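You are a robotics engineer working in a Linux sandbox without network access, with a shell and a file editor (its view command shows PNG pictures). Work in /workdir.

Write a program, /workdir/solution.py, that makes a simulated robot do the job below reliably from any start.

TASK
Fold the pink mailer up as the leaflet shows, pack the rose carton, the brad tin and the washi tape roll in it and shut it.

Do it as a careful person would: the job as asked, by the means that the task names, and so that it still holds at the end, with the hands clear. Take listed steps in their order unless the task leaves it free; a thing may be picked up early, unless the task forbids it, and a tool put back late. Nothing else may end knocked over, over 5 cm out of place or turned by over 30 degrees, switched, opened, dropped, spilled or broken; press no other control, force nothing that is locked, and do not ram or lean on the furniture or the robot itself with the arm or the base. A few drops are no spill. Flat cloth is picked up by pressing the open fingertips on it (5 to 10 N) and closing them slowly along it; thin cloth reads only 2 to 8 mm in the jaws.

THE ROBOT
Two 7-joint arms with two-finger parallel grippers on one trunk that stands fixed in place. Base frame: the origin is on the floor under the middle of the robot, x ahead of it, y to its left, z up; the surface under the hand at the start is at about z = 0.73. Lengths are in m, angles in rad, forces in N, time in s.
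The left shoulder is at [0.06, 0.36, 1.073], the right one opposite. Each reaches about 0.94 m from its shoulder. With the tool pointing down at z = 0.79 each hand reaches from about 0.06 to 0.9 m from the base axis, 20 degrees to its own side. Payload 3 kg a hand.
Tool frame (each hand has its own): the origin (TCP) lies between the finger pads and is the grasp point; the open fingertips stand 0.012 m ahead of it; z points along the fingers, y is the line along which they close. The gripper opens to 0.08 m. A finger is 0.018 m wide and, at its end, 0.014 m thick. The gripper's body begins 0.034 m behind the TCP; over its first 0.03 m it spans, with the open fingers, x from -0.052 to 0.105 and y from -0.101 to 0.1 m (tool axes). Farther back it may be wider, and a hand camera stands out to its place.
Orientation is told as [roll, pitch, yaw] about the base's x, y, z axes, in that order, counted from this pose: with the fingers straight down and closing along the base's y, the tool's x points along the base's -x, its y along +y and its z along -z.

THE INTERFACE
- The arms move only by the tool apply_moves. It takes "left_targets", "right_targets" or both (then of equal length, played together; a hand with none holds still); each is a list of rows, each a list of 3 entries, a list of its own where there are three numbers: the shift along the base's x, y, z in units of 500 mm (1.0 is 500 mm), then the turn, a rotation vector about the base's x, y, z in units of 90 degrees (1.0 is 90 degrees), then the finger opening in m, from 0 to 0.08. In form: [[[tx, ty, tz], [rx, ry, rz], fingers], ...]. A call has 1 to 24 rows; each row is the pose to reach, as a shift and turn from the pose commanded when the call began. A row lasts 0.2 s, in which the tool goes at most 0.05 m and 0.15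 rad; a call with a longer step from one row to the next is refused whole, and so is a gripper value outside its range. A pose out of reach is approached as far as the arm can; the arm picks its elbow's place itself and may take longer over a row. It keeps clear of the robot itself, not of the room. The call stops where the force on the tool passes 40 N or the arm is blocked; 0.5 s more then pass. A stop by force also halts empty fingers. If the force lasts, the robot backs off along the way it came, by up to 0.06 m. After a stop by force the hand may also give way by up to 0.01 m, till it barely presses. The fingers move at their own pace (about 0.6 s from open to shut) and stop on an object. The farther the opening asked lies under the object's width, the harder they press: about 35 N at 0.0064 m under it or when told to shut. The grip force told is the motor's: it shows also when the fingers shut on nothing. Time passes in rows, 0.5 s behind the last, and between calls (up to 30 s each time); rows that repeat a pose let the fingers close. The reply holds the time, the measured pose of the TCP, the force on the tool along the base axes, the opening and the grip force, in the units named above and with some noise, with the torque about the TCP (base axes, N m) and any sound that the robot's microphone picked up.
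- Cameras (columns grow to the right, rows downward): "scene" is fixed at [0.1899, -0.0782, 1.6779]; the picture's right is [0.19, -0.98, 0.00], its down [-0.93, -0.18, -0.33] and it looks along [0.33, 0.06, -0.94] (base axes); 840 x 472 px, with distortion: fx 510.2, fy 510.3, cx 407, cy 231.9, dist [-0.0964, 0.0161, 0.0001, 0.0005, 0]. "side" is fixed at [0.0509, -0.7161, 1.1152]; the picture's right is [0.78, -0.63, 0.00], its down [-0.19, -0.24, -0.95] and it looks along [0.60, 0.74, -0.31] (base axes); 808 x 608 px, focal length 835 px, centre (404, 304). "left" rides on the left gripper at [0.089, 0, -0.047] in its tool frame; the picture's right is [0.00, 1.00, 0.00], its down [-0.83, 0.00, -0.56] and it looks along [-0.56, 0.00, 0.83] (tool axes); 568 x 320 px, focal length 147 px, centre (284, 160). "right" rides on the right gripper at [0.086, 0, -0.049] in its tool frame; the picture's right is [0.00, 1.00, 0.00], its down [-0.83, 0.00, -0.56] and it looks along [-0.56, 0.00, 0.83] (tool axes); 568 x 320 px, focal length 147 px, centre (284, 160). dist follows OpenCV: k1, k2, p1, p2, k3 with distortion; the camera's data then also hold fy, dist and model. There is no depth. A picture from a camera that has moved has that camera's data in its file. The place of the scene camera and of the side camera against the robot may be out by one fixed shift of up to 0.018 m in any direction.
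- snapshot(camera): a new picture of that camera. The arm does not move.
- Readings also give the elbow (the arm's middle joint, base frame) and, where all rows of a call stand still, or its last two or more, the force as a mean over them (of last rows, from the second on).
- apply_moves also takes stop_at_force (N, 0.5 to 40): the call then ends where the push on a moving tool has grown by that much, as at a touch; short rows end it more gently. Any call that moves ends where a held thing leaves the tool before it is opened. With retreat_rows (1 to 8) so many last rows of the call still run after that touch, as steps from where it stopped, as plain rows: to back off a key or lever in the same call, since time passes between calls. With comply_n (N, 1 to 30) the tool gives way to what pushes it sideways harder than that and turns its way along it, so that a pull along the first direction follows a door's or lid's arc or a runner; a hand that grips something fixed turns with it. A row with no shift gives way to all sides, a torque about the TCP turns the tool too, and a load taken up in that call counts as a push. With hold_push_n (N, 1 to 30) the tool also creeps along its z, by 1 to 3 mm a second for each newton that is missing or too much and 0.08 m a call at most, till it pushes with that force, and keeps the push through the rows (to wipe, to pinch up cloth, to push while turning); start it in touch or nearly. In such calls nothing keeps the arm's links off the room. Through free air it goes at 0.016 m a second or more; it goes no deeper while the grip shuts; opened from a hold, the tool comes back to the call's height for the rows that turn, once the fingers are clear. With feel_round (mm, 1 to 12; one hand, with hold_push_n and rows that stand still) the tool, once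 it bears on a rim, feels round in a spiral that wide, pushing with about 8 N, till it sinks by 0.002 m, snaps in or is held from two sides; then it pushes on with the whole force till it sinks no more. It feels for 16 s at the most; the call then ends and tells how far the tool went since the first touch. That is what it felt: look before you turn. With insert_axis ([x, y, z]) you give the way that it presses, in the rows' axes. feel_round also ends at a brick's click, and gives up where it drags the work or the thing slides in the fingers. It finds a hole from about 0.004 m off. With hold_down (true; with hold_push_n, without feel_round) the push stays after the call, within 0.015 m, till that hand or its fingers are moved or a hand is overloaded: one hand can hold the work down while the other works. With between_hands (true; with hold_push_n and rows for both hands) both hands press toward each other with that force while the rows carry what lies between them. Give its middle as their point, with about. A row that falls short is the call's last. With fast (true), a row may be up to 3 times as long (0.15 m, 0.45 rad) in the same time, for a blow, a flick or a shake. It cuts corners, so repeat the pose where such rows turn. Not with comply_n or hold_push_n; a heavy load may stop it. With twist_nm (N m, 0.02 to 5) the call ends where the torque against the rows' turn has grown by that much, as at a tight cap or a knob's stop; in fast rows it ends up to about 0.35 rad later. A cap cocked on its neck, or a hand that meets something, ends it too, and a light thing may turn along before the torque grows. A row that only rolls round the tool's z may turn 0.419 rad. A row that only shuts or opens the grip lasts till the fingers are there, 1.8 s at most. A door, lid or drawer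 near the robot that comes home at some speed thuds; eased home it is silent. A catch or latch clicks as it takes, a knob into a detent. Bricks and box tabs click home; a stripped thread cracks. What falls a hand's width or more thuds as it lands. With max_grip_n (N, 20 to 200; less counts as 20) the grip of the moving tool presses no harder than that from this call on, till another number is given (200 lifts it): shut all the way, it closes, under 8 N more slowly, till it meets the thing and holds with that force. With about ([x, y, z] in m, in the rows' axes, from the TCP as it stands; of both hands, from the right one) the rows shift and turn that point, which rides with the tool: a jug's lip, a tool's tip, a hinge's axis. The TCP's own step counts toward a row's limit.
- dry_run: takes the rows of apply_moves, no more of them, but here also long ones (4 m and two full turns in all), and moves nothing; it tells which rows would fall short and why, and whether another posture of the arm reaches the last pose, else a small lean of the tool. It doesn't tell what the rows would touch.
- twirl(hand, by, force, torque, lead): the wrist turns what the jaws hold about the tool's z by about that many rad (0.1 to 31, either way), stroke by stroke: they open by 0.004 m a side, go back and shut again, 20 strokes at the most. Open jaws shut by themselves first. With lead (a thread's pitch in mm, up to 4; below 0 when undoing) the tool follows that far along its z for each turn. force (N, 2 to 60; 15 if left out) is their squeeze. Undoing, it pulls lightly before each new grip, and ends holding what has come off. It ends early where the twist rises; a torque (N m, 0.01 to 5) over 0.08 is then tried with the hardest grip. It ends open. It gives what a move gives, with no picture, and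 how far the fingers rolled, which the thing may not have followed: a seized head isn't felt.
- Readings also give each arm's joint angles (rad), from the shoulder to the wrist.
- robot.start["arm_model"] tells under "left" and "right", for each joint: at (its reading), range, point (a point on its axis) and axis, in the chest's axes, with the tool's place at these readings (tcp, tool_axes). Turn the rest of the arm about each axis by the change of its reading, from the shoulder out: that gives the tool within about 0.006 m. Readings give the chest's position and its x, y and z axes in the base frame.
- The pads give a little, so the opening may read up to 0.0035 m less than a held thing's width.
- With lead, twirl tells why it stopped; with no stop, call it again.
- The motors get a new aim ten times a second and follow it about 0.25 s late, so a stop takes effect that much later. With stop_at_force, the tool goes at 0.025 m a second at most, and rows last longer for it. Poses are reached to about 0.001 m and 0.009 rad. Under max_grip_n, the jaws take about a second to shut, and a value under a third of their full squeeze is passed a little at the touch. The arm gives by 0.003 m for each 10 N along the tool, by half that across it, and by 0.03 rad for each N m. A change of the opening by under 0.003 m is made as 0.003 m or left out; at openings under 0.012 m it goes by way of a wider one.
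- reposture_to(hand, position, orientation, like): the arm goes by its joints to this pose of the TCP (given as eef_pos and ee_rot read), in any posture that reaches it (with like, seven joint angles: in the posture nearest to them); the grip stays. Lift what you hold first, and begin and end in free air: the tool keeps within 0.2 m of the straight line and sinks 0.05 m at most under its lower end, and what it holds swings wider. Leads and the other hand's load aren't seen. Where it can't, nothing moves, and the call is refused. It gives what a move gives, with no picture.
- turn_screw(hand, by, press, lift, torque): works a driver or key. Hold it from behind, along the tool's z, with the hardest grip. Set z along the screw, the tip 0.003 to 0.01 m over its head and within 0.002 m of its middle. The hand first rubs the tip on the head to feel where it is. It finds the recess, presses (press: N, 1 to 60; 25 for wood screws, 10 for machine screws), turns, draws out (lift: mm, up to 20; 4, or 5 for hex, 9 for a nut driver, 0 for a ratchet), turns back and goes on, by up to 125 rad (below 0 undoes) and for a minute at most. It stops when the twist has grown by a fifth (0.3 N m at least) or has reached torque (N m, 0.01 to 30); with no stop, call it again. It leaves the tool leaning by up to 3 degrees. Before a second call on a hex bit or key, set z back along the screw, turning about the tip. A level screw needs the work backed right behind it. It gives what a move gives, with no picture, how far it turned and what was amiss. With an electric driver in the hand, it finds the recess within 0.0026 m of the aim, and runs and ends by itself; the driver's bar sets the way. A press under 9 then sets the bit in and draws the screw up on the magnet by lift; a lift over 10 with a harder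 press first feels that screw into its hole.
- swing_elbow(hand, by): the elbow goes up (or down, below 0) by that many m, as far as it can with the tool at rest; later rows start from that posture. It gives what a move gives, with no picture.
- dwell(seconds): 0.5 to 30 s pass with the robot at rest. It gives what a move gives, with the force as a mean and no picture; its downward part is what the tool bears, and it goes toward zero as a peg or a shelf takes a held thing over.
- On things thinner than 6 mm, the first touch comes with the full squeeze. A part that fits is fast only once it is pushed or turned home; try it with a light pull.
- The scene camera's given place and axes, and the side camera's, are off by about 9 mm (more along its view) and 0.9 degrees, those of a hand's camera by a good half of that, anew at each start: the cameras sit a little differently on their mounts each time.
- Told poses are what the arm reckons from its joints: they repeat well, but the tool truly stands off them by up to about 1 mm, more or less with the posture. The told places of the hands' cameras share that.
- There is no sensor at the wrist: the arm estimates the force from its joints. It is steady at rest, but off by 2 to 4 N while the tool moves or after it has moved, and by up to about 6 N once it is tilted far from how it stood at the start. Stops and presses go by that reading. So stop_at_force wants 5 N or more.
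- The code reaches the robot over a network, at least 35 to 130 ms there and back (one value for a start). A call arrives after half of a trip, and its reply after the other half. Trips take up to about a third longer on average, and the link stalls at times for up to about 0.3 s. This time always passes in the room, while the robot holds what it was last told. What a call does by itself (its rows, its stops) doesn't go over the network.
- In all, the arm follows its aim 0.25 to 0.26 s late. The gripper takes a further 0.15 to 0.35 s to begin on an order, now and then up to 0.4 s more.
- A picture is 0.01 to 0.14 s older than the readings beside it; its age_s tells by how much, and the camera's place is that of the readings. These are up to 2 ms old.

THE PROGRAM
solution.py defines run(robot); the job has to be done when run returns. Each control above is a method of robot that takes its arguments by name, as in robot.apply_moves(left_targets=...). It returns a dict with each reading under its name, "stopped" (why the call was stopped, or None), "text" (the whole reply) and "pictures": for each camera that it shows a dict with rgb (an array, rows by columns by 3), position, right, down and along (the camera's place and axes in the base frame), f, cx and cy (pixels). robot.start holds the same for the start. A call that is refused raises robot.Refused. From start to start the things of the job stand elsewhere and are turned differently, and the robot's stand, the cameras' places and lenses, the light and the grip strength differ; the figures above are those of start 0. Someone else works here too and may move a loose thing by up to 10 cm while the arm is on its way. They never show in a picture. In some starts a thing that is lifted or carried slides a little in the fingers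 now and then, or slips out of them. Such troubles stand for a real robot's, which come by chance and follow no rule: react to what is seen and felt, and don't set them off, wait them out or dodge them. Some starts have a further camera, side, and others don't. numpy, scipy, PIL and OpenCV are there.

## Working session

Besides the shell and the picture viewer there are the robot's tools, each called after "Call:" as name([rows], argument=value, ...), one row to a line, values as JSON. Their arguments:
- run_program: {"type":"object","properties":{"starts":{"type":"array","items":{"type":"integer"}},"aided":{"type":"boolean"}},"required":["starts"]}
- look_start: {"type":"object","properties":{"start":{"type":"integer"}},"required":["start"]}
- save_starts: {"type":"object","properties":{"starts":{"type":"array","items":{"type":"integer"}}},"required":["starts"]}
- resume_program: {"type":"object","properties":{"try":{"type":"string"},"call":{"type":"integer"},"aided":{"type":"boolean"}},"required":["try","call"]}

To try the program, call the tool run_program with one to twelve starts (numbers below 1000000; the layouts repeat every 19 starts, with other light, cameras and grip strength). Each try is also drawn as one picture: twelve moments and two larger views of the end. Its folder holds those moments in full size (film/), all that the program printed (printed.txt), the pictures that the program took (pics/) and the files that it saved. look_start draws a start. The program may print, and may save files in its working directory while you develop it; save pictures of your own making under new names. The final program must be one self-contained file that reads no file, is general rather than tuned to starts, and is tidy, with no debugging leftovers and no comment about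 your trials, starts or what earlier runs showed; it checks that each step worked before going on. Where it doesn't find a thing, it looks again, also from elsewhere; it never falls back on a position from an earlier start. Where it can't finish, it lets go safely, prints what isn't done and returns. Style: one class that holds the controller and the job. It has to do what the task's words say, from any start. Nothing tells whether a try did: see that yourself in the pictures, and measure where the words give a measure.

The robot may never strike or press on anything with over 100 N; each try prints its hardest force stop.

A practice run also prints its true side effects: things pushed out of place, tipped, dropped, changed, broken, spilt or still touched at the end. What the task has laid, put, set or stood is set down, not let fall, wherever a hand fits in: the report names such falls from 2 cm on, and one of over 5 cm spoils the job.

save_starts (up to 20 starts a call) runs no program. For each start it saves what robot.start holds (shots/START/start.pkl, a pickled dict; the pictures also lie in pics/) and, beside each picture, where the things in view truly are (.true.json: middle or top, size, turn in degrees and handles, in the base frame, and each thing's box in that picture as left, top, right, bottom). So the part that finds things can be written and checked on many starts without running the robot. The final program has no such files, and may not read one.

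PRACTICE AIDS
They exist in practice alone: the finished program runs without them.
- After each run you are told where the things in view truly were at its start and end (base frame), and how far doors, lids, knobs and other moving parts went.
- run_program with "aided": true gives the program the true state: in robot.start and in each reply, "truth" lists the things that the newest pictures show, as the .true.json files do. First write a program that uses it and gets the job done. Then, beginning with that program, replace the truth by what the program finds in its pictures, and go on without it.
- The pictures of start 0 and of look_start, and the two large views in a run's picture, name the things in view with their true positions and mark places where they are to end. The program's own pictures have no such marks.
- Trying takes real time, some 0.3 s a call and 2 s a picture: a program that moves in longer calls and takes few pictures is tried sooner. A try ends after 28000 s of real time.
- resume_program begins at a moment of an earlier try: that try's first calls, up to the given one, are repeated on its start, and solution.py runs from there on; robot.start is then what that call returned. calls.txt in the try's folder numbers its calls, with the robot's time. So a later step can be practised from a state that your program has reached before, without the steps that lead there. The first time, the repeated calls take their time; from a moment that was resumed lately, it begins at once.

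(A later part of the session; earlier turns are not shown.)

```bash
cd /workdir; cat dev/fake.py dev/replay.py dev/l.py; cat runs/066_start21/log.txt | cut -c1-220
```

```text
"""kinematics-only stand-in: python3 dev/fake.py x y  -> joint margins, hand gaps, extents per stage"""
import sys, glob, pickle, numpy as np
sys.path.insert(0,'/workdir/dev')
SRC=''.join(open(f).read() for f in sorted(glob.glob('/workdir/src/[1-7]*.py'))); LINES=SRC.split('\n')
exec(compile(SRC,'SOL','exec'))
import traceback
def site():
    fr=[f for f in traceback.extract_stack() if f.filename=='SOL' and f.name not in ('run','move','go','swing_to','fold_box','fill_box','shut_box','lift')]
    return ' > '.join('%s:%d'%(f.name,f.lineno) for f in fr)+'  | '+(LINES[fr[-1].lineno-1].strip()[:80] if fr else '')
import kin, model
np.set_printoptions(precision=2,suppress=True,linewidth=200)
st=pickle.load(open('/workdir/shots/0/start.pkl','rb'))
class Fake:
    class Refused(Exception): pass
    def __init__(s):
        s.start=st; s.q={h:np.array(st[h+'_joint angles']) for h in HANDS}; s.o={h:.08 for h in HANDS}; s.cmd={h:kin.ARM[h].fk(s.q[h])[:2] for h in HANDS}; s.reset(); s.t=0
    def reset(s): s.st=dict(marg=(9,),arm=9,hand=999,err=0,ext={}); s.warn={}
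    def note(s):
        P={}
        for h in HANDS:
            m=kin.margin(h,s.q[h])
            if m.min()<s.st['marg'][0]: s.st['marg']=(round(float(m.min()),2),h,int(m.argmin())+1)
            if m.min()<.15: k=('j%d %s'%(m.argmin()+1,h),site()); s.warn[k]=min(s.warn.get(k,9),m.min())
            p,R=s.cmd[h]; p=(p-[0,0,.73])*1000; P[h]=(p,R,np.vstack([model.corners(a,b,5) for a,b in model.parts(s.o[h]*1000).values()])@R.T+p)
            if s.job.box is not None:
                for z in (8,28,65):
                    Q=P[h][2]; Q=Q[Q[:,2]<z][:,:2]-s.job.box[:2]
                    if len(Q): s.st['ext'][z]=np.maximum(s.st['ext'].get(z,-999),[-Q[:,0].min(),Q[:,0].max(),Q[:,1].max(),-Q[:,1].min()])
        g=kin.armgap(s.q['left'],s.q['right']); s.st['arm']=min(s.st['arm'],g)
        if g<.04: k=('arm',site()); s.warn[k]=min(s.warn.get(k,99),g*1000)
        Q=(P['left'][2]-P['right'][0])@P['right'][1]; g=min(model.sdf(Q,a,b).min() for a,b in model.parts(s.o['right']*1000).values()); s.st['hand']=min(s.st['hand'],g)
        if g<25: k=('hand',site()); s.warn[k]=min(s.warn.get(k,99),g)
    def read(s):
        r={'stopped':None,'text':'click'}
        for h in HANDS:
            p,R=s.cmd[h]; r[h+'_eef_pos']=p; r[h+'_ee_rot']=Rotation.from_matrix(R@DOWN).as_euler('xyz'); r[h+'_opening']=max(s.o[h],s.job.width if s.job.carrying else .0045); r[h+'_ft_force']=[0,0,30*(s.job.clicked and p[2]<.752)]; r[h+'_grasp_force']=0
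        return r
    def apply_moves(s,**k):
        c0=dict(s.cmd); hs=[h for h in HANDS if h+'_targets' in k]; N=len(k[hs[0]+'_targets']); assert N<=24; s.t+=N*.2+.6
        if 'max_grip_n' in k: s.job.carrying=k['max_grip_n']<100
        for i in range(N):
            for h in hs:
                t,w,o=k[h+'_targets'][i]; p=c0[h][0]+np.array(t)*.5; R=Rotation.from_rotvec(np.array(w)*np.pi/2).as_matrix()@c0[h][1]
                assert np.linalg.norm(p-s.cmd[h][0])<.05 and np.linalg.norm(turn_between(R,s.cmd[h][1]))<.15
                s.cmd[h]=(p,R); s.o[h]=o; s.q[h],e=kin.ARM[h].ik(p,R,s.q[h]); s.st['err']=max(s.st['err'],e)
            if i%3==0 or i==N-1: s.note()
        return s.read()
    def reposture_to(s,hand,position,orientation,like):
        q0=s.q[hand]; R=Rotation.from_euler('xyz',orientation).as_matrix()@DOWN; q1,e=kin.ARM[hand].ik(np.array(position),R,np.array(like)); s.st['err']=max(s.st['err'],e); s.t+=3
        for t in np.linspace(0,1,6): s.q[hand]=q0+(q1-q0)*t; s.cmd[hand]=kin.ARM[hand].fk(s.q[hand])[:2]; s.note()
        if np.abs(q1-q0).max()>2.6: print('   big swing',hand,q1-q0)
        return s.read()
class J(MailerPacker):
    carrying=False
    def look(s,*a,**k): pass
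    def picture(s,c): pass
    def press_down(s,hand,n,reach,step=1.): s.lift(hand,-3); return True
    def meet_edge(s,hand,pose,way): s.go(hand,[pose])
    def free_spot(s,wish,near,far,left,right,nearest=0): return vec(max(X,wish[0]) if X>490 else (X if far>220 else wish[0]), np.clip(wish[1],YR+right,YL-left))
    def spot_things(s,middle,size):
        if size==200:
            s.n=getattr(s,'n',0)+1; n=list(THINGS)[s.n-1]; s.things[n]=vec(*s.world((vec(*(STOWING[n]['goal'] if s.n>1 else (-38,20)),0),DOWN,0))[0][:2],0,3)
        else:
            for i,n in enumerate(THINGS):
                if n not in s.things: s.things[n]=vec(s.board[0],s.board[1]+90*(1-i),CY,6)
    def pick_up(s,name): s.width=THINGS[name][1]/1000; return super().pick_up(name)
    def lower(s,hand,pose): s.move({hand:[pose]},step=5); return 0
    def find_blank(s):
        for h in HANDS: s.swing_to(h,s.vantage(h,(470,-130),170,300),40)
        s.box=vec(X0,Y0,YAW); s.board=vec(X+80,YL+130)
        for turn in (65,0,-65): s.move({h:[s.vantage(h,s.box,130,220,turn)] for h in HANDS})
        s.rep('find')
    def rep(s,what):
        r=s.robot; print('%-26s t=%3.0f'%(what,r.t),s.box.round(),r.st['marg'],'arm %.0f hand %.0f err %.0f'%(r.st['arm']*1000,r.st['hand'],r.st['err']*1000),{z:v.astype(int).tolist() for z,v in r.st['ext'].items()} if EXT else '')
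        for k,v in r.warn.items(): print('      !',k[0],'%.2f'%v,k[1])
        r.reset()
    def ensure(s,what,done,step,*a): 
        step(*a)
        while 'turn' in what and not done(): step(*a)
        s.rep(what); s.k=getattr(s,'k',0)+1
        if N and s.k>=N[0]: raise SystemExit
X,YL,YR,X0,Y0,YAW=map(float,sys.argv[1:7]); EXT='e' in sys.argv; N=[int(a[1:]) for a in sys.argv[7:] if a[0]=='n']
CY=float(([a[1:] for a in sys.argv[7:] if a[0]=='c']+[40])[0]); f=Fake(); f.job=J(f); f.job.run()
"""python3 dev/replay.py GLOB... [draw]  -> rerun look() on saved pictures"""
exec(open('/workdir/dev/off.py').read())
def short(n): return ''.join(w[0].upper() for w in n.split()[:-1]) + n.split()[-1][:3]
class R(Off):
    def picture(s,c): return s.views[c]
    def fit_model(s,*a,**k): s.q=super().fit_model(*a,**k); return s.q
CAL={}
def recal(f):
    import os
    g=glob.glob(os.path.dirname(f)+'/find_*.pkl') or glob.glob('/workdir/runs/*_start%s/find_*.pkl'%os.path.dirname(f).split('start')[1]); g=sorted(g)[-1]
    if g not in CAL:
        d=pickle.load(open(g,'rb')); j=Off(); V=[j.load(r) for r in d['shots'][-9:]]; j.box=d['box']
        q=j.fit_model(V,{},tuple(j.mounts),(12,8,8,5,3,2,2)); CAL[g]=j.mounts; print('recal',g[14:17],'q %.2f'%q,j.box-d['truth']['box'] if d['truth'] else '',[v.round(1).tolist() for v in j.mounts.values()][:2])
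    return CAL[g]
files=sorted(f for a in sys.argv[1:] if '*' in a or a.endswith('pkl') for f in glob.glob('/workdir/runs/'+a)); ims=[]; E=[]
for f in files:
    d=pickle.load(open(f,'rb')); j=R(); j.mounts=recal(f) if 'recal' in sys.argv else d['mounts']; j.views={r[0]:j.load(r) for r in d['shots']}
    j.box,j.folds=d['before'][0].copy(),dict(d['before'][1]); t=d['truth']; t0=time.time()
    for k,v in d.get('extra',{}).items(): setattr(j,k,v)
    try: j.look(*d['loose'],**d['kw']); ok=''
    except RuntimeError: ok='FAILED'
    if t and t['box'] is not None:
        e=j.box-t['box']; E.append(e); bad={n:j.folds[n]-v for n,v in t['folds'].items() if abs(j.folds[n]-v)>4}
        if 'quiet' not in sys.argv or ok or np.abs(e).max()>2.5 or any(abs(x)>7 for x in bad.values()):
            print(f[14:17],f[-8:-4],'%-13s'%d['caller'],'q %.2f'%j.q,ok,e,' '.join('%s %.0f%+.0f'%(short(n),t['folds'][n],x) for n,x in bad.items()))
    else: print(f[14:17],f[-8:-4],'%-13s'%d['caller'],'q %.2f'%j.q,ok,j.box,' '.join('%s %.0f'%(short(n),j.folds[n]) for n in d['loose']))
    if 'truth' in sys.argv: j.box=t['box']; j.folds.update(t['folds'])
    if 'draw' in sys.argv:
        row=[]
        for v in j.views.values():
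            im=draw(j,v,3); c=np.clip(j.project(v,vec(*j.box[:2],40))[0]*3,(400,300),(568*3-400,320*3-300)).astype(int); im=im[c[1]-300:c[1]+300,c[0]-400:c[0]+400].copy()
            cv2.putText(im,f[-8:-4]+' '+d['caller'],(5,20),0,.7,(0,255,255),2); row.append(im)
        ims.append(np.hstack(row[:2]))
if E: print('n',len(E),'rms',np.sqrt(np.mean(np.square(E),0)).round(2).tolist(),'mean',np.mean(E,0).round(2).tolist())
if ims: cv2.imwrite('/workdir/v/a.png',np.vstack(ims))
"""python3 dev/l.py RUN [all]  -> notable lines of each start's log"""
import sys,glob,re
for d in sorted(glob.glob('/workdir/runs/%s*'%sys.argv[1]),key=lambda d:int(d.split('start')[-1])):
    L=open(d+'/log.txt').read().split('\n'); print('#####',d.split('/')[-1])
    pat=sys.argv[2] if len(sys.argv)>2 else None
    for i,l in enumerate(L):
        nxt=L[i+1] if i+1<len(L) else ''
        l=re.sub(r' \(the readings.*?(\[|$)',r' \1',l); l=re.sub(r'; the commanded pose.*?(\[|$)',r' \1',l); l=re.sub(' +',' ',l)
        if pat:
            if re.search(pat,l): print(l[:230])
        elif 'OVERRIDE' in nxt or 'FAILED' in l or ('STOP' in l and 'left the tool' not in l) or 'trouble' in l or (l and l[0] not in ' =f') or l.startswith('fold'): print(l[:230])
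found [392.7 -11.8 -97.1] q=0.94 1s [393. -12. -97.] {'left': [0.1, 5.1, -0.1, 0.4, 0.2, -0.1], 'right': [-4.2, -4.3, 9.9, -0.1, -0.3, 0.5], 'scene': [4.9, -2.2, 14.4, 0.8, -0.2, 0.3]} [478.5 258.5]
== #18 t=21 turn the blank
  #26 t=30 turn_blank 0.1s q=0.91  [393. -12. -97.]  moved [ 0.3 -0.2  0.1] err [-0.6 -0.3  0.1] |  | 
  #37 t=48 turn_blank 0.1s q=0.94  [ 424.  -36. -139.]  moved [ 0.1 -0.1 -0.5] err [ 0.2 -0.3  0.2] |  | 
  #45 t=54 turn_blank 0.1s q=0.92  [ 424.  -36. -139.]  moved [-0.2  0.3 -0.2] err [-0.1 -0.4  0.4] |  | 
  #56 t=74 turn_blank 0.2s q=0.94  [ 455.  -60. -180.]  moved [0. 0. 0.] err [-0.6 -0.4 -0.3] |  | 
== #56 t=74 raise the front wall
  #63 t=82 raise_front 0.2s q=0.81  [ 455.  -60. -180.]  moved [0.6 0.4 0.3] err [-0.3  0.8 -0.3] | fro -0 | 
   #85 STOP stopped in row 3 (right hand): the force on the tool passed its limit at 40 N (the readings are from after the stop); the commanded pose is now the me [raise_front:907]
raise the front wall: stopped in row 3 (right hand): the force on the tool passed its limit at 40 N (the readings are from after the stop); the commanded pose is now the measured one
   peek trouble #88 [ 0.4 -0.8  0.3] 0  [-2. -0.  2.] [ 0. -1.  0.] l z15.2 o29.9 g0 r z17.4 o80.0 g0
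  #98 t=120 recover 0.2s q=0.96  [ 455.  -62. -180.]  moved [ 0.4 -0.8  0.3] err [-0.  -0.4 -0.1] | fro 1 bac -0 lid 0 | 
  #105 t=128 raise_front 0.2s q=0.82  [ 455.  -62. -180.]  moved [0.  0.4 0.1] err [-0.1  1.  -0.1] | fro 1 | 
  #139 t=180 raise_front 0.2s q=0.94  [ 455.  -62. -180.]  moved [ 0.1 -0.   0.1] err [-0.  -0.5  0.2] | fro 76 | 
== #139 t=180 raise the back wall
  #146 t=187 raise_back 0.1s q=0.90  [ 455.  -62. -180.]  moved [ 0.   0.5 -0.2] err [-0.8 -1.5  0.2] |  | 
  #171 t=220 raise_back 0.1s q=0.89  [ 456.  -62. -180.]  moved [ 1.8 -0.5 -0.2] err [-1.5 -2.4  0.1] |  | 
  #196 t=278 raise_back 0.2s q=0.88  [ 452.  -66. -178.]  moved [-2.5 -1.6  1.9] err [-0.3 -0.8  0. ] | bac 81 lid -40 | 
== #196 t=278 fold the right ears in
  #201 t=282 hold_front 0.1s q=0.79  [ 452.  -66. -178.]  moved [ 0.3  0.8 -0. ] err [-0.4  0.8  0.1] | fro 76 | 
  #209 t=293 carry 0.1s q=0.77  [495. -59. -90.]  moved [0. 1. 0.] err [-0.3 -0.8  0.1] |  | 
  #223 t=329 fold_ears 0.2s q=0.78  [495. -60. -90.]  moved [ 0.3 -0.2 -0.1] err [-0.7  0.   0.1] | RFear 87 RBear 84 bac 72 | 
== #223 t=329 fold the left ears in
  #232 t=340 hold_front 0.2s q=0.77  [495. -59. -90.]  moved [ 0.7  1.  -0.1] err [-1.1  0.9 -0.3] | fro 77 | 
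  #240 t=348 carry 0.1s q=0.80  [ 495. -106.  -90.]  moved [ 0. -1.  0.] err [-0.5  1.3 -0.4] |  | 
  #254 t=383 fold_ears 0.2s q=0.80  [ 495. -106.  -90.]  moved [ 0.5 -1.3  0.4] err [-0.5  1.4 -0.1] | LFear 87 LBear 83 bac 72 | 
== #254 t=383 raise the left wall
  #260 t=386 carry 0.1s q=0.81  [ 496. -102.  -90.]  moved [ 1. -2.  0.] err [-0.7  2.  -0.3] |  | 
  #276 t=410 raise_side 0.2s q=0.77  [ 496. -102.  -90.]  moved [ 0.7 -2.   0.3] err [-1.   1.8 -0.2] | Lout 42 | Lout 42+7
== #276 t=410 raise the right wall
  #285 t=421 hold_front 0.1s q=0.85  [ 496. -101.  -90.]  moved [ 1.  -0.8  0.2] err [-0.9 -1.1  0.4] | fro 77 | 
  #293 t=428 carry 0.1s q=0.86  [494. -60. -92.]  moved [-1.  0. -2.] err [ 0.3 -1.5  0.5] |  | 
  #309 t=451 raise_side 0.2s q=0.79  [495. -60. -92.]  moved [ 0.7  1.5 -0.5] err [-0.2 -2.4  0.6] | Rout 42 | Rout 42+7
== #309 t=451 roll the right wall in
  #314 t=453 carry 0.1s q=0.81  [494. -60. -92.]  moved [-0.8  2.4 -0.6] err [ 0.4 -1.8  0.4] |  | Rout 42+5
   peek roll_side_in:1100 #320 [ 0.6  1.8 -0.4] 0 fro 86.2 LFear 86.8 LBear 83.0 Lout 40.9 RFear 93.3 RBear 104.5 Rout 90.6 Rtop 70.5 Rinn 18.6 [-3.  1. 11.] [ 1. -4.  4.] l z44.5 o3.2 g36 r z52.7 o52.5 g0
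   peek roll_side_in:1101 #324 [ 0.6  1.8 -0.4] 0 fro 86.3 bac 72.2 LFear 86.8 LBear 83.0 Lout 40.9 RFear 89.9 RBear 103.8 Rout 90.4 Rtop 71.1 Rinn 16.6 [-3.  1. 11.] [ 1. -1.  2.] l z44.5 o3.2 g36 r z51.9 o57.7 g1
   #325 move_holder:794 l z44.3 o2.9 g36 [-1 -1  1] r z51.8 o57.7 g1 [1 0 2]
   #326 move_holder:794 l z190.4 o29.9 g0 [-3  0  2] r z51.8 o57.7 g0 [ 2 -1  1]
   #327 swing_to:324 l z147.7 o29.9 g0 [-3  0  1] r z51.7 o57.7 g1 [ 1 -1  2]
   #328 swing_to:335 l z146.6 o78.0 g0 [-4 -1  3] r z51.7 o57.7 g1 [ 2 -1  2]
  #331 t=471 square_walls 0.1s q=0.74  [494. -59. -90.]  moved [-0.4  2.8  1.6] err [ 2.4 -1.5  0.9] | fro 82 bac 72 | RFear 90+5 RBear 102-7
   #332 pin_down:755 l z67.5 o77.7 g0 [-6  1  9] r z51.8 o57.7 g1 [ 2 -1  1]
   #333 creep:264 l z67.5 o77.7 g0 [-6  0  9] r z51.8 o57.7 g0 [ 2 -1  1]
   #334 creep:264 l z67.3 o77.7 g0 [-6  1 11] r z51.8 o57.7 g1 [ 2 -1  1]
   #335 creep:264 l z67.1 o77.7 g0 [-5  0 13] r z51.9 o57.7 g0 [ 2 -1  1]
   #336 creep:264 l z67.0 o77.4 g0 [-6  2 16] r z51.9 o57.7 g1 [ 3 -1  1]
   #337 creep:264 l z66.9 o77.4 g0 [-7  2 19] r z51.9 o57.7 g0 [ 3 -1  1]
   #338 creep:264 l z66.8 o77.4 g0 [-6  1 21] r z52.0 o57.7 g0 [ 2 -1  1]
   #339 square_walls:1046 l z61.7 o40.0 g4 [-4 -1 17] r z51.7 o57.7 g1 [ 2 -1  1]
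   peek square_walls:1046 #342 [-1.4  1.5 -0.9] 0 fro 91.5 LFear 92.9 LBear 90.7 Lout 35.9 RFear 89.5 RBear 89.5 Rout 89.9 Rtop 73.2 Rinn 15.2 [-4. -1. 17.] [ 2. -1.  1.] l z61.7 o40.0 g4 r z51.7 o57.7 g1
   #343 square_walls:1047 l z63.3 o46.4 g0 [-4  0 15] r z51.7 o57.7 g0 [ 1 -1  1]
   #343 force [16.  2.] [roll_side_in:1105 square_walls:1047]
   #345 STOP stopped in row 7 (right hand): the held thing left the tool; the commanded pose is now the measured one [roll_side_in:1107]
   #346 STOP stopped in row 10 (right hand): the held thing left the tool; the commanded pose is now the measured one [roll_side_in:1107]
   peek roll_side_in:1107 #350 [-0.4  0.5 -0.9] 0 fro 89.0 LFear 87.1 LBear 86.4 Lout 35.9 RFear 89.5 RBear 89.5 Rout 89.7 Rtop 77.9 Rinn 102.5 [-5. -0. 17.] [1. 0. 2.] l z63.0 o46.4 g0 r z30.3 o9.6 g3
   #351 heard: click
   #351 seat:1088 l z62.9 o46.4 g0 [-6 -1 17] r z29.8 o9.6 g4 [ 0 -1  6]
   #352 seat:1088 l z62.9 o46.1 g0 [-5 -1 17] r z28.2 o9.6 g3 [ 0 -2  6]
   #353 seat:1088 l z62.9 o46.1 g0 [-5 -1 17] r z26.5 o9.6 g4 [ 0 -2  6]
   #354 seat:1088 l z62.9 o46.1 g0 [-5 -1 17] r z24.8 o9.6 g4 [0 0 7]
   #355 seat:1088 l z62.9 o46.1 g0 [-5 -1 17] r z22.8 o9.6 g4 [ 0 -1  9]
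   #356 seat:1088 l z62.9 o46.1 g0 [-5 -1 17] r z22.7 o9.6 g4 [ 0 -2 12]
   #357 seat:1088 l z62.9 o46.1 g0 [-5 -1 17] r z22.5 o9.6 g4 [-1 -2 14]
   #358 seat:1088 l z62.9 o46.1 g0 [-5 -1 16] r z22.3 o9.6 g4 [-2 -2 16]
   #359 seat:1089 l z62.9 o46.1 g0 [-5 -1 17] r z22.3 o9.6 g3 [1 0 7]
  #372 t=519 roll_side_in 0.1s q=0.86  [495. -61. -90.]  moved [-1.4 -0.5 -0.9] err [ 0.3  0.5 -0.1] |  | 
== #372 t=519 roll the left wall in
  #377 t=523 hold_front 0.1s q=0.81  [495. -61. -90.]  moved [-0.3 -0.5  0.1] err [ 0.4  1.6 -0.1] | fro 89 | 
  #385 t=530 carry 1.0s q=0.66  [ 494. -102.  -90.] tilt 1 moved [-1. -2. -0.] err [-0.2  1.4  0.3] |  | 
   peek roll_side_in:1100 #391 [ 0.2 -1.4 -0.3] 0 fro 88.4 LFear 90.0 LBear 90.0 Lout 90.5 Ltop 79.0 Linn 10.7 RFear 89.4 RBear 89.4 Rout 89.4 Rtop 86.6 Rinn 92.6 [-2.  2.  7.] [1. 1. 9.] l z51.9 o52.2 g0 r z44.5 o2.9 g3
   peek roll_side_in:1101 #395 [ 0.2 -1.4 -0.3] 0 fro 88.3 LFear 89.6 LBear 89.6 Lout 90.2 Ltop 78.5 Linn 8.4 RFear 89.4 RBear 89.4 Rout 89.4 Rtop 86.6 Rinn 92.6 [-0.  1.  5.] [1. 3. 9.] l z52.2 o57.7 g0 r z44.5 o2.9 g36
   #397 STOP stopped in row 13 (left hand): the held thing left the tool; the commanded pose is now the measured one [roll_side_in:1107]
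   peek roll_side_in:1107 #401 [ 0.2 -0.4 -0.3] 0 fro 88.1 LFear 89.5 LBear 89.5 Lout 89.7 Ltop 75.9 Linn 103.4 RFear 89.4 RBear 89.4 Rout 89.4 Rtop 86.6 Rinn 92.6 [-2. -0.  0.] [-0.  1.  9.] l z30.1 o10.1 g0 r z44.3 o2.
   #402 heard: click
   #402 seat:1088 l z28.2 o9.3 g36 [-3  1  1] r z44.3 o2.9 g37 [ 0  0 10]
   #403 seat:1088 l z28.2 o9.3 g36 [-4  1  6] r z44.3 o2.9 g36 [ 1  0 10]
   #404 seat:1088 l z28.1 o9.3 g36 [-5  2  9] r z44.3 o2.9 g36 [1 0 9]
   #405 seat:1088 l z28.1 o9.3 g36 [-6  4 16] r z44.3 o2.9 g36 [1 0 9]
   #406 seat:1088 l z28.1 o9.3 g36 [-7  5 18] r z44.3 o2.9 g36 [1 0 9]
   #407 seat:1088 l z28.1 o9.3 g36 [-8  6 21] r z44.3 o2.9 g36 [1 0 9]
   #408 seat:1089 l z28.1 o9.3 g36 [-5  4 14] r z44.3 o2.9 g36 [1 0 9]
  #418 t=569 roll_side_in 1.1s q=0.63  [ 495. -101.  -90.] tilt 1 moved [ 1.2 -0.4 -0.3] err [-0.9  0.2 -0. ] |  | Ltop 82+8 Linn 98-8
  #423 t=573 carry 1.0s q=0.60  [480. -60. -90.] tilt 1 moved [0. 0. 0.] err [-0.3  0.4  0.3] |  | Ltop 82+8 Linn 98-8
== #426 t=580 pack the rose carton
  #431 spot 400 roll err[0.4, -0.6, -0.0, 0.0] carton err[-0.0, -0.7, 0.0, 0.5] tin err[-0.2, -0.7, -0.0, 0.0]
  #437 spot 280 tin err[1.2, -0.6, -0.0, 0.0] carton err[0.1, -1.9, 0.0, 0.5]
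  #446 t=601 set_down 0.1s q=0.82  [480. -60. -90.]  moved [ 0.3 -0.4 -0.3] err [1.3 1.4 0.2] |  | Ltop 82+8 Linn 98-8
  #459 spot 200 carton err[-0.1, -1.1, 0.0, 0.5] in[-37.  18.]
== #459 t=619 pack the brad tin
  #465 spot 280 tin err[-0.0, 0.0, -0.0, 0.0] MISSING ['washi tape roll']
  #474 t=635 set_down 0.1s q=0.81  [480. -60. -90.]  moved [-1.3 -1.4 -0.2] err [1.4 1.3 0.1] |  | Ltop 82+8 Linn 98-8
  #484 spot 200 carton err[0.3, -1.2, 0.0, 0.5] in[-37.  18.] tin err[1.0, 0.1, -0.0, 0.0] in[23. 26.]
== #484 t=648 pack the washi tape roll
  #490 spot 280 roll err[-0.3, 1.6, -0.0, 0.0]
  #499 t=666 set_down 0.1s q=0.82  [480. -60. -90.]  moved [-1.4 -1.3 -0.1] err [1.4 1.5 0. ] |  | Ltop 82+8 Linn 98-8
  #509 spot 200 carton err[-0.3, -1.1, 0.0, 0.5] in[-37.  17.] tin err[0.1, -0.0, -0.0, 0.0] in[24. 27.] roll err[-0.3, -0.5, -0.0, 0.0] in[  5. -14.]
== #509 t=679 fold the flaps
   peek go:1271 #517 [ 0.6 -2.5  2. ] 0 bac 90.6 lid -16.3 LFear 89.4 LBear 89.4 Lout 89.5 Ltop 81.6 Linn 97.6 Rtop 86.6 [-2. -1.  3.] [ 0. -2. -1.] l z113.8 o2.9 g36 r z200.1 o80.0 g0
   peek go:1271 #523 [ 1.6 -2.5  2. ] 0 bac 90.8 lid -16.4 LFear 89.4 LBear 89.4 Lout 89.5 Ltop 81.6 Linn 97.5 Rtop 86.6 [-2. -1.  4.] [ 1. -1.  0.] l z113.8 o2.9 g36 r z186.6 o40.0 g0
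   peek go:1271 #529 [-0.4 -1.5 -0. ] 0 bac 90.8 lid -28.6 tuc 38.3 LFear 89.4 LBear 89.4 Lout 89.5 Ltop 81.6 Linn 97.5 Rtop 86.6 [-3. -3.  3.] [ 1.  0. -3.] l z109.2 o2.9 g35 r z217.6 o24.9 g0
   peek go:1271 #533 [-0.4 -1.5 -0. ] 0 bac 90.8 lid -35.9 tuc 38.3 LFear 89.4 LBear 89.4 Lout 89.5 Ltop 81.6 Linn 97.5 Rtop 86.6 [-3.  0.  4.] [ 0.  0. -2.] l z105.0 o2.9 g36 r z217.6 o24.9 g0
   #538 flatten_wing:1297 l z105.4 o2.9 g36 [-2  0  3] r z122.3 o2.9 g36 [ 2  0 -3]
   #539 flatten_wing:1297 l z105.2 o2.9 g36 [-2  0  5] r z100.5 o45.8 g0 [2 3 1]
   peek go:1271 #542 [ 0.6 -1.5 -0. ] 0 lid -35.6 tuc 38.2 LBear 89.4 Lout 89.5 Ltop 81.6 Linn 97.5 RBear 89.4 Rwin 34.4 Rout 89.5 Rtop 86.6 [-2.  0.  5.] [2. 3. 1.] l z105.2 o2.9 g36 r z100.5 o45.8 g0
   #543 flatten_wing:1303 l z105.2 o2.9 g36 [-1  1  4] r z107.9 o45.8 g0 [ 1 -2 -1]
   peek go:1271 #546 [ 0.6 -0.5 -0. ] 0 lid -35.5 tuc 38.2 LBear 89.4 Lout 89.5 Ltop 81.6 RBear 89.4 Rwin 96.5 Rout 89.5 Rtop 86.6 Rinn 92.6 [-1.  1.  4.] [ 1. -2. -1.] l z105.2 o2.9 g36 r z107.9 o45.8 g0
   #547 flatten_wing:1305 l z105.5 o2.9 g36 [-2  0  3] r z104.3 o5.8 g36 [-1  0  2]
   peek go:1271 #550 [-1.4 -0.5 -1. ] 0 bac 90.5 lid -35.6 tuc 38.2 LBear 89.4 Ltop 81.6 RBear 89.4 Rwin 172.0 Rout 89.5 Rtop 86.6 Rinn 92.6 [-2.  0.  3.] [-1.  0.  2.] l z105.5 o2.9 g36 r z104.3 o5.8 g36
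   #551 flatten_wing:1297 l z123.2 o2.9 g36 [-1 -1  2] r z104.6 o5.8 g36 [-1  2 -1]
   #552 flatten_wing:1297 l z100.2 o45.8 g0 [-3  0  4] r z104.8 o5.8 g36 [0 0 1]
   peek go:1271 #555 [-0.4  0.5 -1. ] 1 bac 90.3 lid -35.9 tuc 38.2 LBear 89.4 Lwin 34.7 Ltop 81.6 RBear 89.4 Rwin 172.0 Rout 89.5 Rtop 86.6 Rinn 92.6 [-3. -0.  4.] [-0.  0.  1.] l z100.2 o45.8 g0 r z104.8 o5.8 g36
   #556 flatten_wing:1303 l z107.4 o45.8 g0 [-4  1  3] r z104.9 o5.8 g36 [ 0 -1  1]
   peek go:1271 #559 [ 0.6  0.5 -2. ] 1 bac 90.2 lid -35.7 tuc 38.2 LBear 89.4 Lwin 94.7 Lout 89.5 Ltop 81.6 Linn 97.5 RBear 89.4 Rwin 172.0 Rtop 86.6 [-4.  1.  3.] [-0. -1.  1.] l z107.4 o45.8 g0 r z104.9 o5.8 g36
   #560 flatten_wing:1305 l z102.9 o6.1 g27 [-2  2  4] r z104.2 o5.8 g36 [ 0 -3  1]
   peek go:1271 #563 [-0.4 -0.5 -0. ] 0 bac 90.2 lid -36.0 tuc 38.2 LBear 89.4 Lwin 172.0 Ltop 81.6 Linn 97.5 RBear 89.4 Rwin 172.0 Rtop 86.6 Rinn 92.6 [-2.  2.  4.] [ 0. -3.  1.] l z102.9 o6.1 g27 r z104.2 o5.8 g36
  #572 t=760 fold_flaps 0.2s q=0.83  [478. -58. -91.]  moved [-3.4  0.5 -1. ] err [ 0.1 -0.4  0.6] | Lwin 94 Rwin 104 | Ltop 82+8 Linn 98-7
== #572 t=760 shut the lid
   #573 swing_to:324 l z200.1 o80.0 g0 [-3  1  2] r z129.1 o80.0 g0 [-1 -1  1]
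   #574 swing_to:335 l z200.2 o80.0 g0 [-3  0  2] r z129.2 o0.0 g27 [-1  0  2]
   #575 swing_to:324 l z120.5 o80.0 g0 [-4  0  4] r z129.2 o0.0 g27 [-1  1  2]
   #576 swing_to:335 l z121.5 o37.7 g0 [-4  1  2] r z129.2 o0.0 g26 [-1  1  2]
  #579 t=770 shut_lid 0.1s q=0.80  [478. -58. -91.]  moved [-0.1  0.4 -0.6] err [-0.8  0.3  0.5] |  | Ltop 82+8 Linn 98-7
   #580 pin_down:755 l z67.7 o37.7 g0 [-4  0  9] r z129.3 o0.0 g27 [-1  2  2]
   #581 creep:264 l z67.2 o37.7 g0 [-3  0 12] r z129.3 o0.0 g27 [-1  2  2]
   #582 creep:264 l z67.0 o37.7 g0 [-4  0 13] r z129.3 o0.0 g27 [-1  2  2]
   #583 creep:264 l z66.0 o37.7 g0 [-3 -2 14] r z129.3 o0.0 g27 [-1  2  2]
   #584 creep:264 l z65.9 o37.7 g0 [-2 -4 16] r z129.3 o0.0 g27 [-1  2  2]
   #585 creep:264 l z65.8 o37.7 g0 [-3 -3 19] r z129.3 o0.0 g27 [-1  2  2]
   #586 shut_lid:1348 l z65.8 o37.7 g0 [-2 -4 19] r z124.5 o0.0 g27 [3 0 0]
   #587 shut_lid:1349 l z65.7 o37.7 g0 [-2 -2 20] r z114.6 o0.0 g27 [2 1 4]
   #588 shut_lid:1350 l z65.7 o37.7 g0 [-4 -3 18] r z127.6 o60.3 g0 [3 0 1]
   #589 shut_lid:1352 l z65.7 o37.7 g0 [-4 -3 17] r z103.0 o33.6 g2 [-5  0  2]
   #590 shut_lid:1353 l z65.6 o37.7 g0 [-2 -2 18] r z82.9 o39.4 g4 [2 1 8]
   #591 shut_lid:1354 l z65.7 o37.7 g0 [-3 -2 19] r z90.9 o50.2 g1 [2 0 2]
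   #592 shut_lid:1355 l z68.9 o37.7 g0 [-4  0  2] r z89.7 o50.2 g0 [2 0 0]
   #593 shut_lid:1356 l z73.2 o37.7 g0 [-4 -2  3] r z89.4 o50.2 g0 [ 0 -1  0]
   #594 shut_lid:1357 l z73.2 o37.7 g0 [-4  0  3] r z72.1 o12.2 g0 [ 1  0 -1]
   #595 creep:264 l z73.2 o37.7 g0 [-4  0  3] r z70.3 o12.2 g0 [ 1 -1  0]
   #596 creep:264 l z73.2 o37.7 g0 [-4  0  3] r z68.4 o12.2 g0 [ 2 -1  1]
   #597 creep:264 l z73.2 o37.7 g0 [-3  0  3] r z66.7 o12.2 g0 [ 2 -1  2]
   #598 creep:264 l z73.2 o37.7 g0 [-3  0  3] r z66.4 o12.2 g0 [ 1 -2  8]
   #599 creep:264 l z73.3 o37.7 g0 [-4  0  3] r z66.2 o12.2 g0 [ 0 -3 10]
   #600 creep:264 l z73.3 o37.7 g0 [-3  0  3] r z66.1 o11.9 g0 [-1 -4 16]
   #601 let_up:780 l z73.2 o37.7 g0 [-3  0  3] r z77.6 o12.2 g0 [ 2  0 -4]
   #602 shut_lid:1362 l z141.3 o37.7 g0 [-4 -1  2] r z77.9 o12.2 g0 [ 1  0 -2]
   #603 stand_back:747 l z165.7 o37.7 g0 [-4  0  4] r z165.0 o12.2 g0 [ 0  0 -3]
   #604 swing_to:324 l z200.1 o37.7 g0 [-3  1  3] r z164.9 o12.2 g0 [ 1 -1 -2]
   #605 swing_to:335 l z200.0 o80.0 g0 [-4  1  1] r z164.9 o12.2 g0 [ 1 -1 -2]
   #606 swing_to:324 l z200.0 o80.0 g0 [-2  1  2] r z199.7 o12.2 g0 [1 1 0]
   #607 swing_to:335 l z200.0 o80.0 g0 [-2  1  2] r z200.5 o80.0 g0 [ 0  0 -1]
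  #610 t=816 shut_lid 0.1s q=0.74  [485. -57. -91.]  moved [ 7.8  0.7 -0.5] err [-0.8 -0.6  0.4] |  | Ltop 95-5 Linn 84+6
The mailer is folded, packed and shut.
```

```bash
cd /workdir; for d in runs/066_*; do echo "## $d"; grep -n "square_walls:1046 #\|roll_side_in:1107 #\|heard\|did not click\|== .* roll\|STOP.*force" $d/log.txt | cut -c1-235 | head -14; done
```

```text
## runs/066_start19
28:== #250 t=392 roll the right wall in
47:   peek square_walls:1046 #286 [ 0.4  0.8 -1.3] 0 fro 92.8 LFear 89.3 LBear 87.8 Lout 39.2 RFear 89.4 RBear 89.4 Rout 88.3 Rtop 75.1 Rinn 16.0 [-4.  1. 15.] [-1.  2.  2.] l z61.9 o39.4 g4 r z51.4 o57.0 g0
52:   peek roll_side_in:1107 #294 [ 0.4  0.8 -1.3] 0 fro 91.2 LFear 88.3 LBear 85.8 Lout 39.1 RFear 89.5 RBear 89.5 Rout 89.7 Rtop 77.3 Rinn 103.0 [-1.  1. 16.] [0. 1. 1.] l z62.7 o44.8 g0 r z29.8 o9.6 g3
53:   #295 heard: click
65:== #317 t=470 roll the left wall in
71:   peek roll_side_in:1107 #346 [ 1.  -2.4 -0.1] 0 fro 88.5 LFear 89.5 LBear 89.5 Lout 89.6 Ltop 79.7 Linn 100.6 RFear 89.4 RBear 89.4 Rout 89.4 Rtop 89.7 Rinn 89.5 [-1. -4. -0.] [-2.  7. 10.] l z30.4 o9.6 g4 r z44.3 o2.9 g42
73:   #348 heard: click
## runs/066_start20
13:   #145 STOP stopped in row 6 (left hand): the force on the tool passed its limit at 40 N (the readings are from after the stop); the commanded pose is now the mea [raise_back:963]
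34:== #304 t=445 roll the right wall in
52:   peek square_walls:1046 #338 [-0.5  0.8 -0.9] 0 fro 92.8 LFear 88.8 LBear 87.8 Lout 40.2 RFear 89.4 RBear 89.4 Rout 89.2 Rtop 73.1 Rinn 16.4 [-2.  2. 17.] [ 1. -3.  1.] l z61.3 o40.8 g4 r z51.7 o57.6 g0
55:   peek roll_side_in:1107 #344 [-0.5 -0.2 -0.9] 0 fro 89.6 LFear 86.2 LBear 85.2 Lout 40.2 RFear 89.5 RBear 89.5 Rout 89.8 Rtop 70.3 Rinn 108.1 [-2.  0. 16.] [ 2.  3. -0.] l z62.4 o47.3 g0 r z30.0 o10.3 g4
73:roll the right wall in: the tab did not click home
92:   peek square_walls:1046 #419 [-0.6  0.3  0.1] 0 fro 91.5 bac 91.5 lid -51.7 LFear 93.4 LBear 77.8 Lwin -2.8 Lout 7.5 Rtop 76.7 Rinn 102.4 [ 1.  1. 18.] [ 2. -2.  1.] l z61.9 o40.9 g4 r z199.5 o80.0 g0
97:   peek roll_side_in:1107 #435 [0.4 0.3 0.1] 0 fro 86.1 LFear 91.6 LBear 77.1 Lout 17.4 RFear 89.4 RBear 89.5 Rout 89.6 Rtop 79.5 Rinn 100.9 [-0. -0. 16.] [1. 2. 1.] l z63.2 o47.5 g0 r z29.5 o9.6 g1
99:   #437 heard: click
110:== #458 t=601 roll the left wall in
115:   peek roll_side_in:1107 #486 [ 0.1 -3.  -0.6] 0 fro 88.2 LFear 86.9 LBear 77.7 Lout 18.6 RFear 89.4 RBear 89.4 Rout 89.4 Rtop 89.8 Rinn 89.5 [-2. -1.  2.] [ 2. -1.  8.] l z29.5 o9.1 g0 r z44.3 o2.9 g29
131:roll the left wall in: the tab did not click home
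138:   peek roll_side_in:1107 #545 [-0.  -2.5 -0.4] 0 fro 88.6 LFear 86.9 LBear 77.8 Lout 13.4 RFear 89.4 RBear 89.4 Rout 89.4 Rtop 89.8 Rinn 89.5 [-1. -2.  2.] [ 1. -1.  9.] l z30.1 o8.9 g0 r z44.3 o2.9 g29
155:roll the left wall in: the tab did not click home
162:   peek roll_side_in:1107 #605 [ 0.4 -2.6 -0.3] 1 fro 88.7 LFear 86.9 LBear 77.8 Lout 12.9 RFear 89.4 RBear 89.4 Rout 89.4 Rtop 89.7 Rinn 89.5 [-0.  0.  3.] [ 1. -2.  9.] l z29.6 o8.6 g0 r z44.6 o2.9 g29
## runs/066_start21
9:   #85 STOP stopped in row 3 (right hand): the force on the tool passed its limit at 40 N (the readings are from after the stop); the commanded pose is now the me [raise_front:907]
34:== #309 t=451 roll the right wall in
51:   peek square_walls:1046 #342 [-1.4  1.5 -0.9] 0 fro 91.5 LFear 92.9 LBear 90.7 Lout 35.9 RFear 89.5 RBear 89.5 Rout 89.9 Rtop 73.2 Rinn 15.2 [-4. -1. 17.] [ 2. -1.  1.] l z61.7 o40.0 g4 r z51.7 o57.7 g1
56:   peek roll_side_in:1107 #350 [-0.4  0.5 -0.9] 0 fro 89.0 LFear 87.1 LBear 86.4 Lout 35.9 RFear 89.5 RBear 89.5 Rout 89.7 Rtop 77.9 Rinn 102.5 [-5. -0. 17.] [1. 0. 2.] l z63.0 o46.4 g0 r z30.3 o9.6 g3
57:   #351 heard: click
68:== #372 t=519 roll the left wall in
74:   peek roll_side_in:1107 #401 [ 0.2 -0.4 -0.3] 0 fro 88.1 LFear 89.5 LBear 89.5 Lout 89.7 Ltop 75.9 Linn 103.4 RFear 89.4 RBear 89.4 Rout 89.4 Rtop 86.6 Rinn 92.6 [-2. -0.  0.] [-0.  1.  9.] l z30.1 o10.1 g0 r z44.3 o2.9 g36
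75:   #402 heard: click
94:== #484 t=648 pack the washi tape roll
## runs/066_start23
28:   #275 STOP stopped in row 11 (left hand): the force on the tool passed its limit at 40 N (the readings are from after the stop); the commanded pose is now the me [raise_back:963]
31:   #280 heard: thud
## runs/066_start26
21:   #193 STOP stopped in row 8 (right hand): the force on the tool passed its limit at 42 N (the readings are from after the stop); the commanded pose is now the me [fold_ears:999]
27:   #221 STOP stopped in row 10 (right hand): the force on the tool passed its limit at 51 N (the readings are from after the stop); the commanded pose is now the m [fold_ears:999]
33:   #249 STOP stopped in row 10 (right hand): the force on the tool passed its limit at 49 N (the readings are from after the stop); the commanded pose is now the m [fold_ears:999]
39:   #278 STOP stopped in row 8 (right hand): the force on the tool passed its limit at 40 N (the readings are from after the stop); the commanded pose is now the me [fold_ears:999]
45:   #306 STOP stopped in row 10 (right hand): the force on the tool passed its limit at 46 N (the readings are from after the stop); the commanded pose is now the m [fold_ears:999]
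## runs/066_start27
10:   #84 STOP stopped in row 16 (right hand): the force on the tool passed its limit at 40 N (the readings are from after the stop); the commanded pose is now the m [raise_front:907]
## runs/066_start30
27:== #254 t=387 roll the right wall in
46:   peek square_walls:1046 #289 [-0.9  2.5 -0.4] 0 fro 92.8 LFear 90.1 LBear 87.7 Lout 40.0 RFear 89.4 RBear 89.4 Rout 89.1 Rtop 73.6 Rinn 15.3 [-3. -0. 15.] [1. 0. 1.] l z62.1 o41.8 g5 r z52.0 o57.5 g0
49:   #292 STOP stopped in row 2 (left hand): the force on the tool passed its limit at 40 N (the readings are from after the stop); the commanded pose is now the mea [roll_side_in:1107]
55:   #321 STOP stopped in row 17 (right hand): the force on the tool passed its limit at 50 N (the readings are from after the stop); the commanded pose is now the m [roll_side_in:1100]
61:   #349 STOP stopped in row 17 (right hand): the force on the tool passed its limit at 60 N (the readings are from after the stop); the commanded pose is now the m [roll_side_in:1100]
67:   #378 STOP stopped in row 17 (right hand): the force on the tool passed its limit at 55 N (the readings are from after the stop); the commanded pose is now the m [roll_side_in:1100]
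73:   #406 STOP stopped in row 17 (right hand): the force on the tool passed its limit at 49 N (the readings are from after the stop); the commanded pose is now the m [roll_side_in:1100]
79:   #435 STOP stopped in row 17 (right hand): the force on the tool passed its limit at 47 N (the readings are from after the stop); the commanded pose is now the m [roll_side_in:1100]
## runs/066_start31
## runs/066_start35
30:== #263 t=397 roll the right wall in
48:   peek square_walls:1046 #298 [-1.1  1.9 -0.6] 0 fro 92.8 LFear 87.7 LBear 87.7 Lout 37.5 RFear 89.4 RBear 89.4 Rout 88.7 Rtop 75.1 Rinn 13.8 [-2.  1. 16.] [2. 1. 2.] l z61.8 o41.6 g6 r z51.9 o57.4 g0
53:   peek roll_side_in:1107 #306 [-1.1  1.9 -0.6] 0 fro 90.2 LFear 85.9 LBear 85.4 Lout 37.5 RFear 89.5 RBear 89.5 Rout 89.8 Rtop 70.4 Rinn 107.9 [ 1. -2. 16.] [0. 5. 3.] l z63.0 o47.6 g0 r z30.9 o10.2 g5
71:roll the right wall in: the tab did not click home
89:   peek square_walls:1046 #380 [-0.   0.9  0.1] 0 fro 92.7 bac 92.7 lid -53.5 LFear 79.4 LBear 82.4 Lwin -2.9 Rtop 53.1 Rinn 61.7 [-0. -0. 15.] [ 1.  0. -0.] l z62.1 o42.0 g6 r z200.4 o79.6 g0
94:   #393 STOP stopped in row 5 (left hand): the force on the tool passed its limit at 40 N (the readings are from after the stop); the commanded pose is now the mea [roll_side_in:1107]
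113:   peek square_walls:1046 #436 [ 1.1  0.5 -0.4] 0 fro 92.8 bac 92.7 lid -52.6 LFear 73.6 LBear 83.8 Lwin -2.7 Rtop 53.5 Rinn 62.4 [-2.  1. 15.] [ 0.  2. -1.] l z62.8 o40.8 g4 r z200.1 o79.6 g0
118:   #449 STOP stopped in row 9 (left hand): the force on the tool passed its limit at 40 N (the readings are from after the stop); the commanded pose is now the mea [roll_side_in:1107]
136:   peek square_walls:1046 #492 [1.7 0.8 0.2] 0 fro 92.7 bac 92.0 lid -50.3 LFear 71.1 LBear 83.9 Rtop 53.4 [-3.  0. 16.] [1. 1. 0.] l z63.4 o40.0 g2 r z200.1 o80.0 g0
141:   peek roll_side_in:1107 #508 [ 1.7 -0.2 -0.8] 0 fro 91.6 LFear 70.7 LBear 82.1 Lout 4.1 RFear 89.5 RBear 89.5 Rout 89.8 Rtop 70.3 Rinn 108.4 [-0.  1. 16.] [1. 4. 1.] l z64.0 o45.6 g0 r z30.5 o10.2 g3
158:   #532 heard: click
## runs/066_start37
9:   #81 STOP stopped in row 1 (right hand): the force on the tool passed its limit at 40 N (the readings are from after the stop); the commanded pose is now the me [raise_front:905 meet_edge:772 creep:264]
34:== #309 t=440 roll the right wall in
54:   peek square_walls:1046 #345 [ 0.2  0.7 -1. ] 0 fro 92.8 LFear 90.6 LBear 87.8 Lout 38.8 RFear 89.4 RBear 89.4 Rout 88.9 Rtop 74.3 Rinn 14.1 [-3.  0. 21.] [0. 0. 2.] l z60.7 o40.8 g5 r z52.4 o57.6 g0
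57:   peek roll_side_in:1107 #351 [ 0.2  0.7 -1. ] 0 fro 89.9 LFear 87.9 LBear 83.7 Lout 38.8 RFear 89.5 RBear 89.5 Rout 89.7 Rtop 70.6 Rinn 107.0 [-0.  2. 16.] [1. 4. 4.] l z61.8 o46.4 g0 r z31.6 o10.8 g6
75:roll the right wall in: the tab did not click home
94:   peek square_walls:1046 #426 [-0.9  0.6 -0.5] 1 fro 91.7 bac 91.6 lid -51.1 LFear 91.5 LBear 77.2 Lwin -2.5 Lout 6.2 Rinn 105.5 [-1.  1. 16.] [ 0. -0.  1.] l z61.7 o40.0 g2 r z200.2 o79.8 g0
99:   peek roll_side_in:1107 #442 [-0.9  0.6 -0.5] 0 fro 86.7 LFear 89.3 LBear 76.0 Lout 16.8 RFear 89.5 RBear 89.5 Rout 89.9 Rtop 71.2 Rinn 108.9 [-2. -1. 15.] [2. 5. 1.] l z63.3 o46.8 g0 r z29.2 o9.6 g4
101:   #444 heard: click
111:== #464 t=594 roll the left wall in
116:   peek roll_side_in:1107 #492 [-0.  -0.8 -0.4] 0 fro 88.3 LFear 87.5 LBear 76.3 Lout 17.2 RFear 89.4 RBear 89.4 Rout 89.4 Rtop 88.8 Rinn 90.4 [-2.  1.  3.] [-1. -1. 10.] l z29.6 o9.6 g0 r z44.2 o2.8 g30
133:roll the left wall in: the tab did not click home
140:   peek roll_side_in:1107 #552 [-0.5 -0.8 -0.6] 1 fro 88.5 LFear 87.5 LBear 76.3 Lout 14.6 RFear 89.4 RBear 89.4 Rout 89.4 Rtop 88.8 Rinn 90.4 [-1.  1.  2.] [1. 1. 8.] l z30.4 o10.0 g0 r z43.8 o2.8 g31
158:roll the left wall in: the tab did not click home
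165:   peek roll_side_in:1107 #613 [ 0.3 -0.7 -0.6] 0 fro 88.2 LFear 87.6 LBear 76.3 Lout 12.8 RFear 89.4 RBear 89.4 Rout 89.4 Rtop 88.8 Rinn 90.5 [-2.  1.  1.] [-1. -1. 10.] l z29.0 o9.4 g0 r z44.4 o2.8 g31
```

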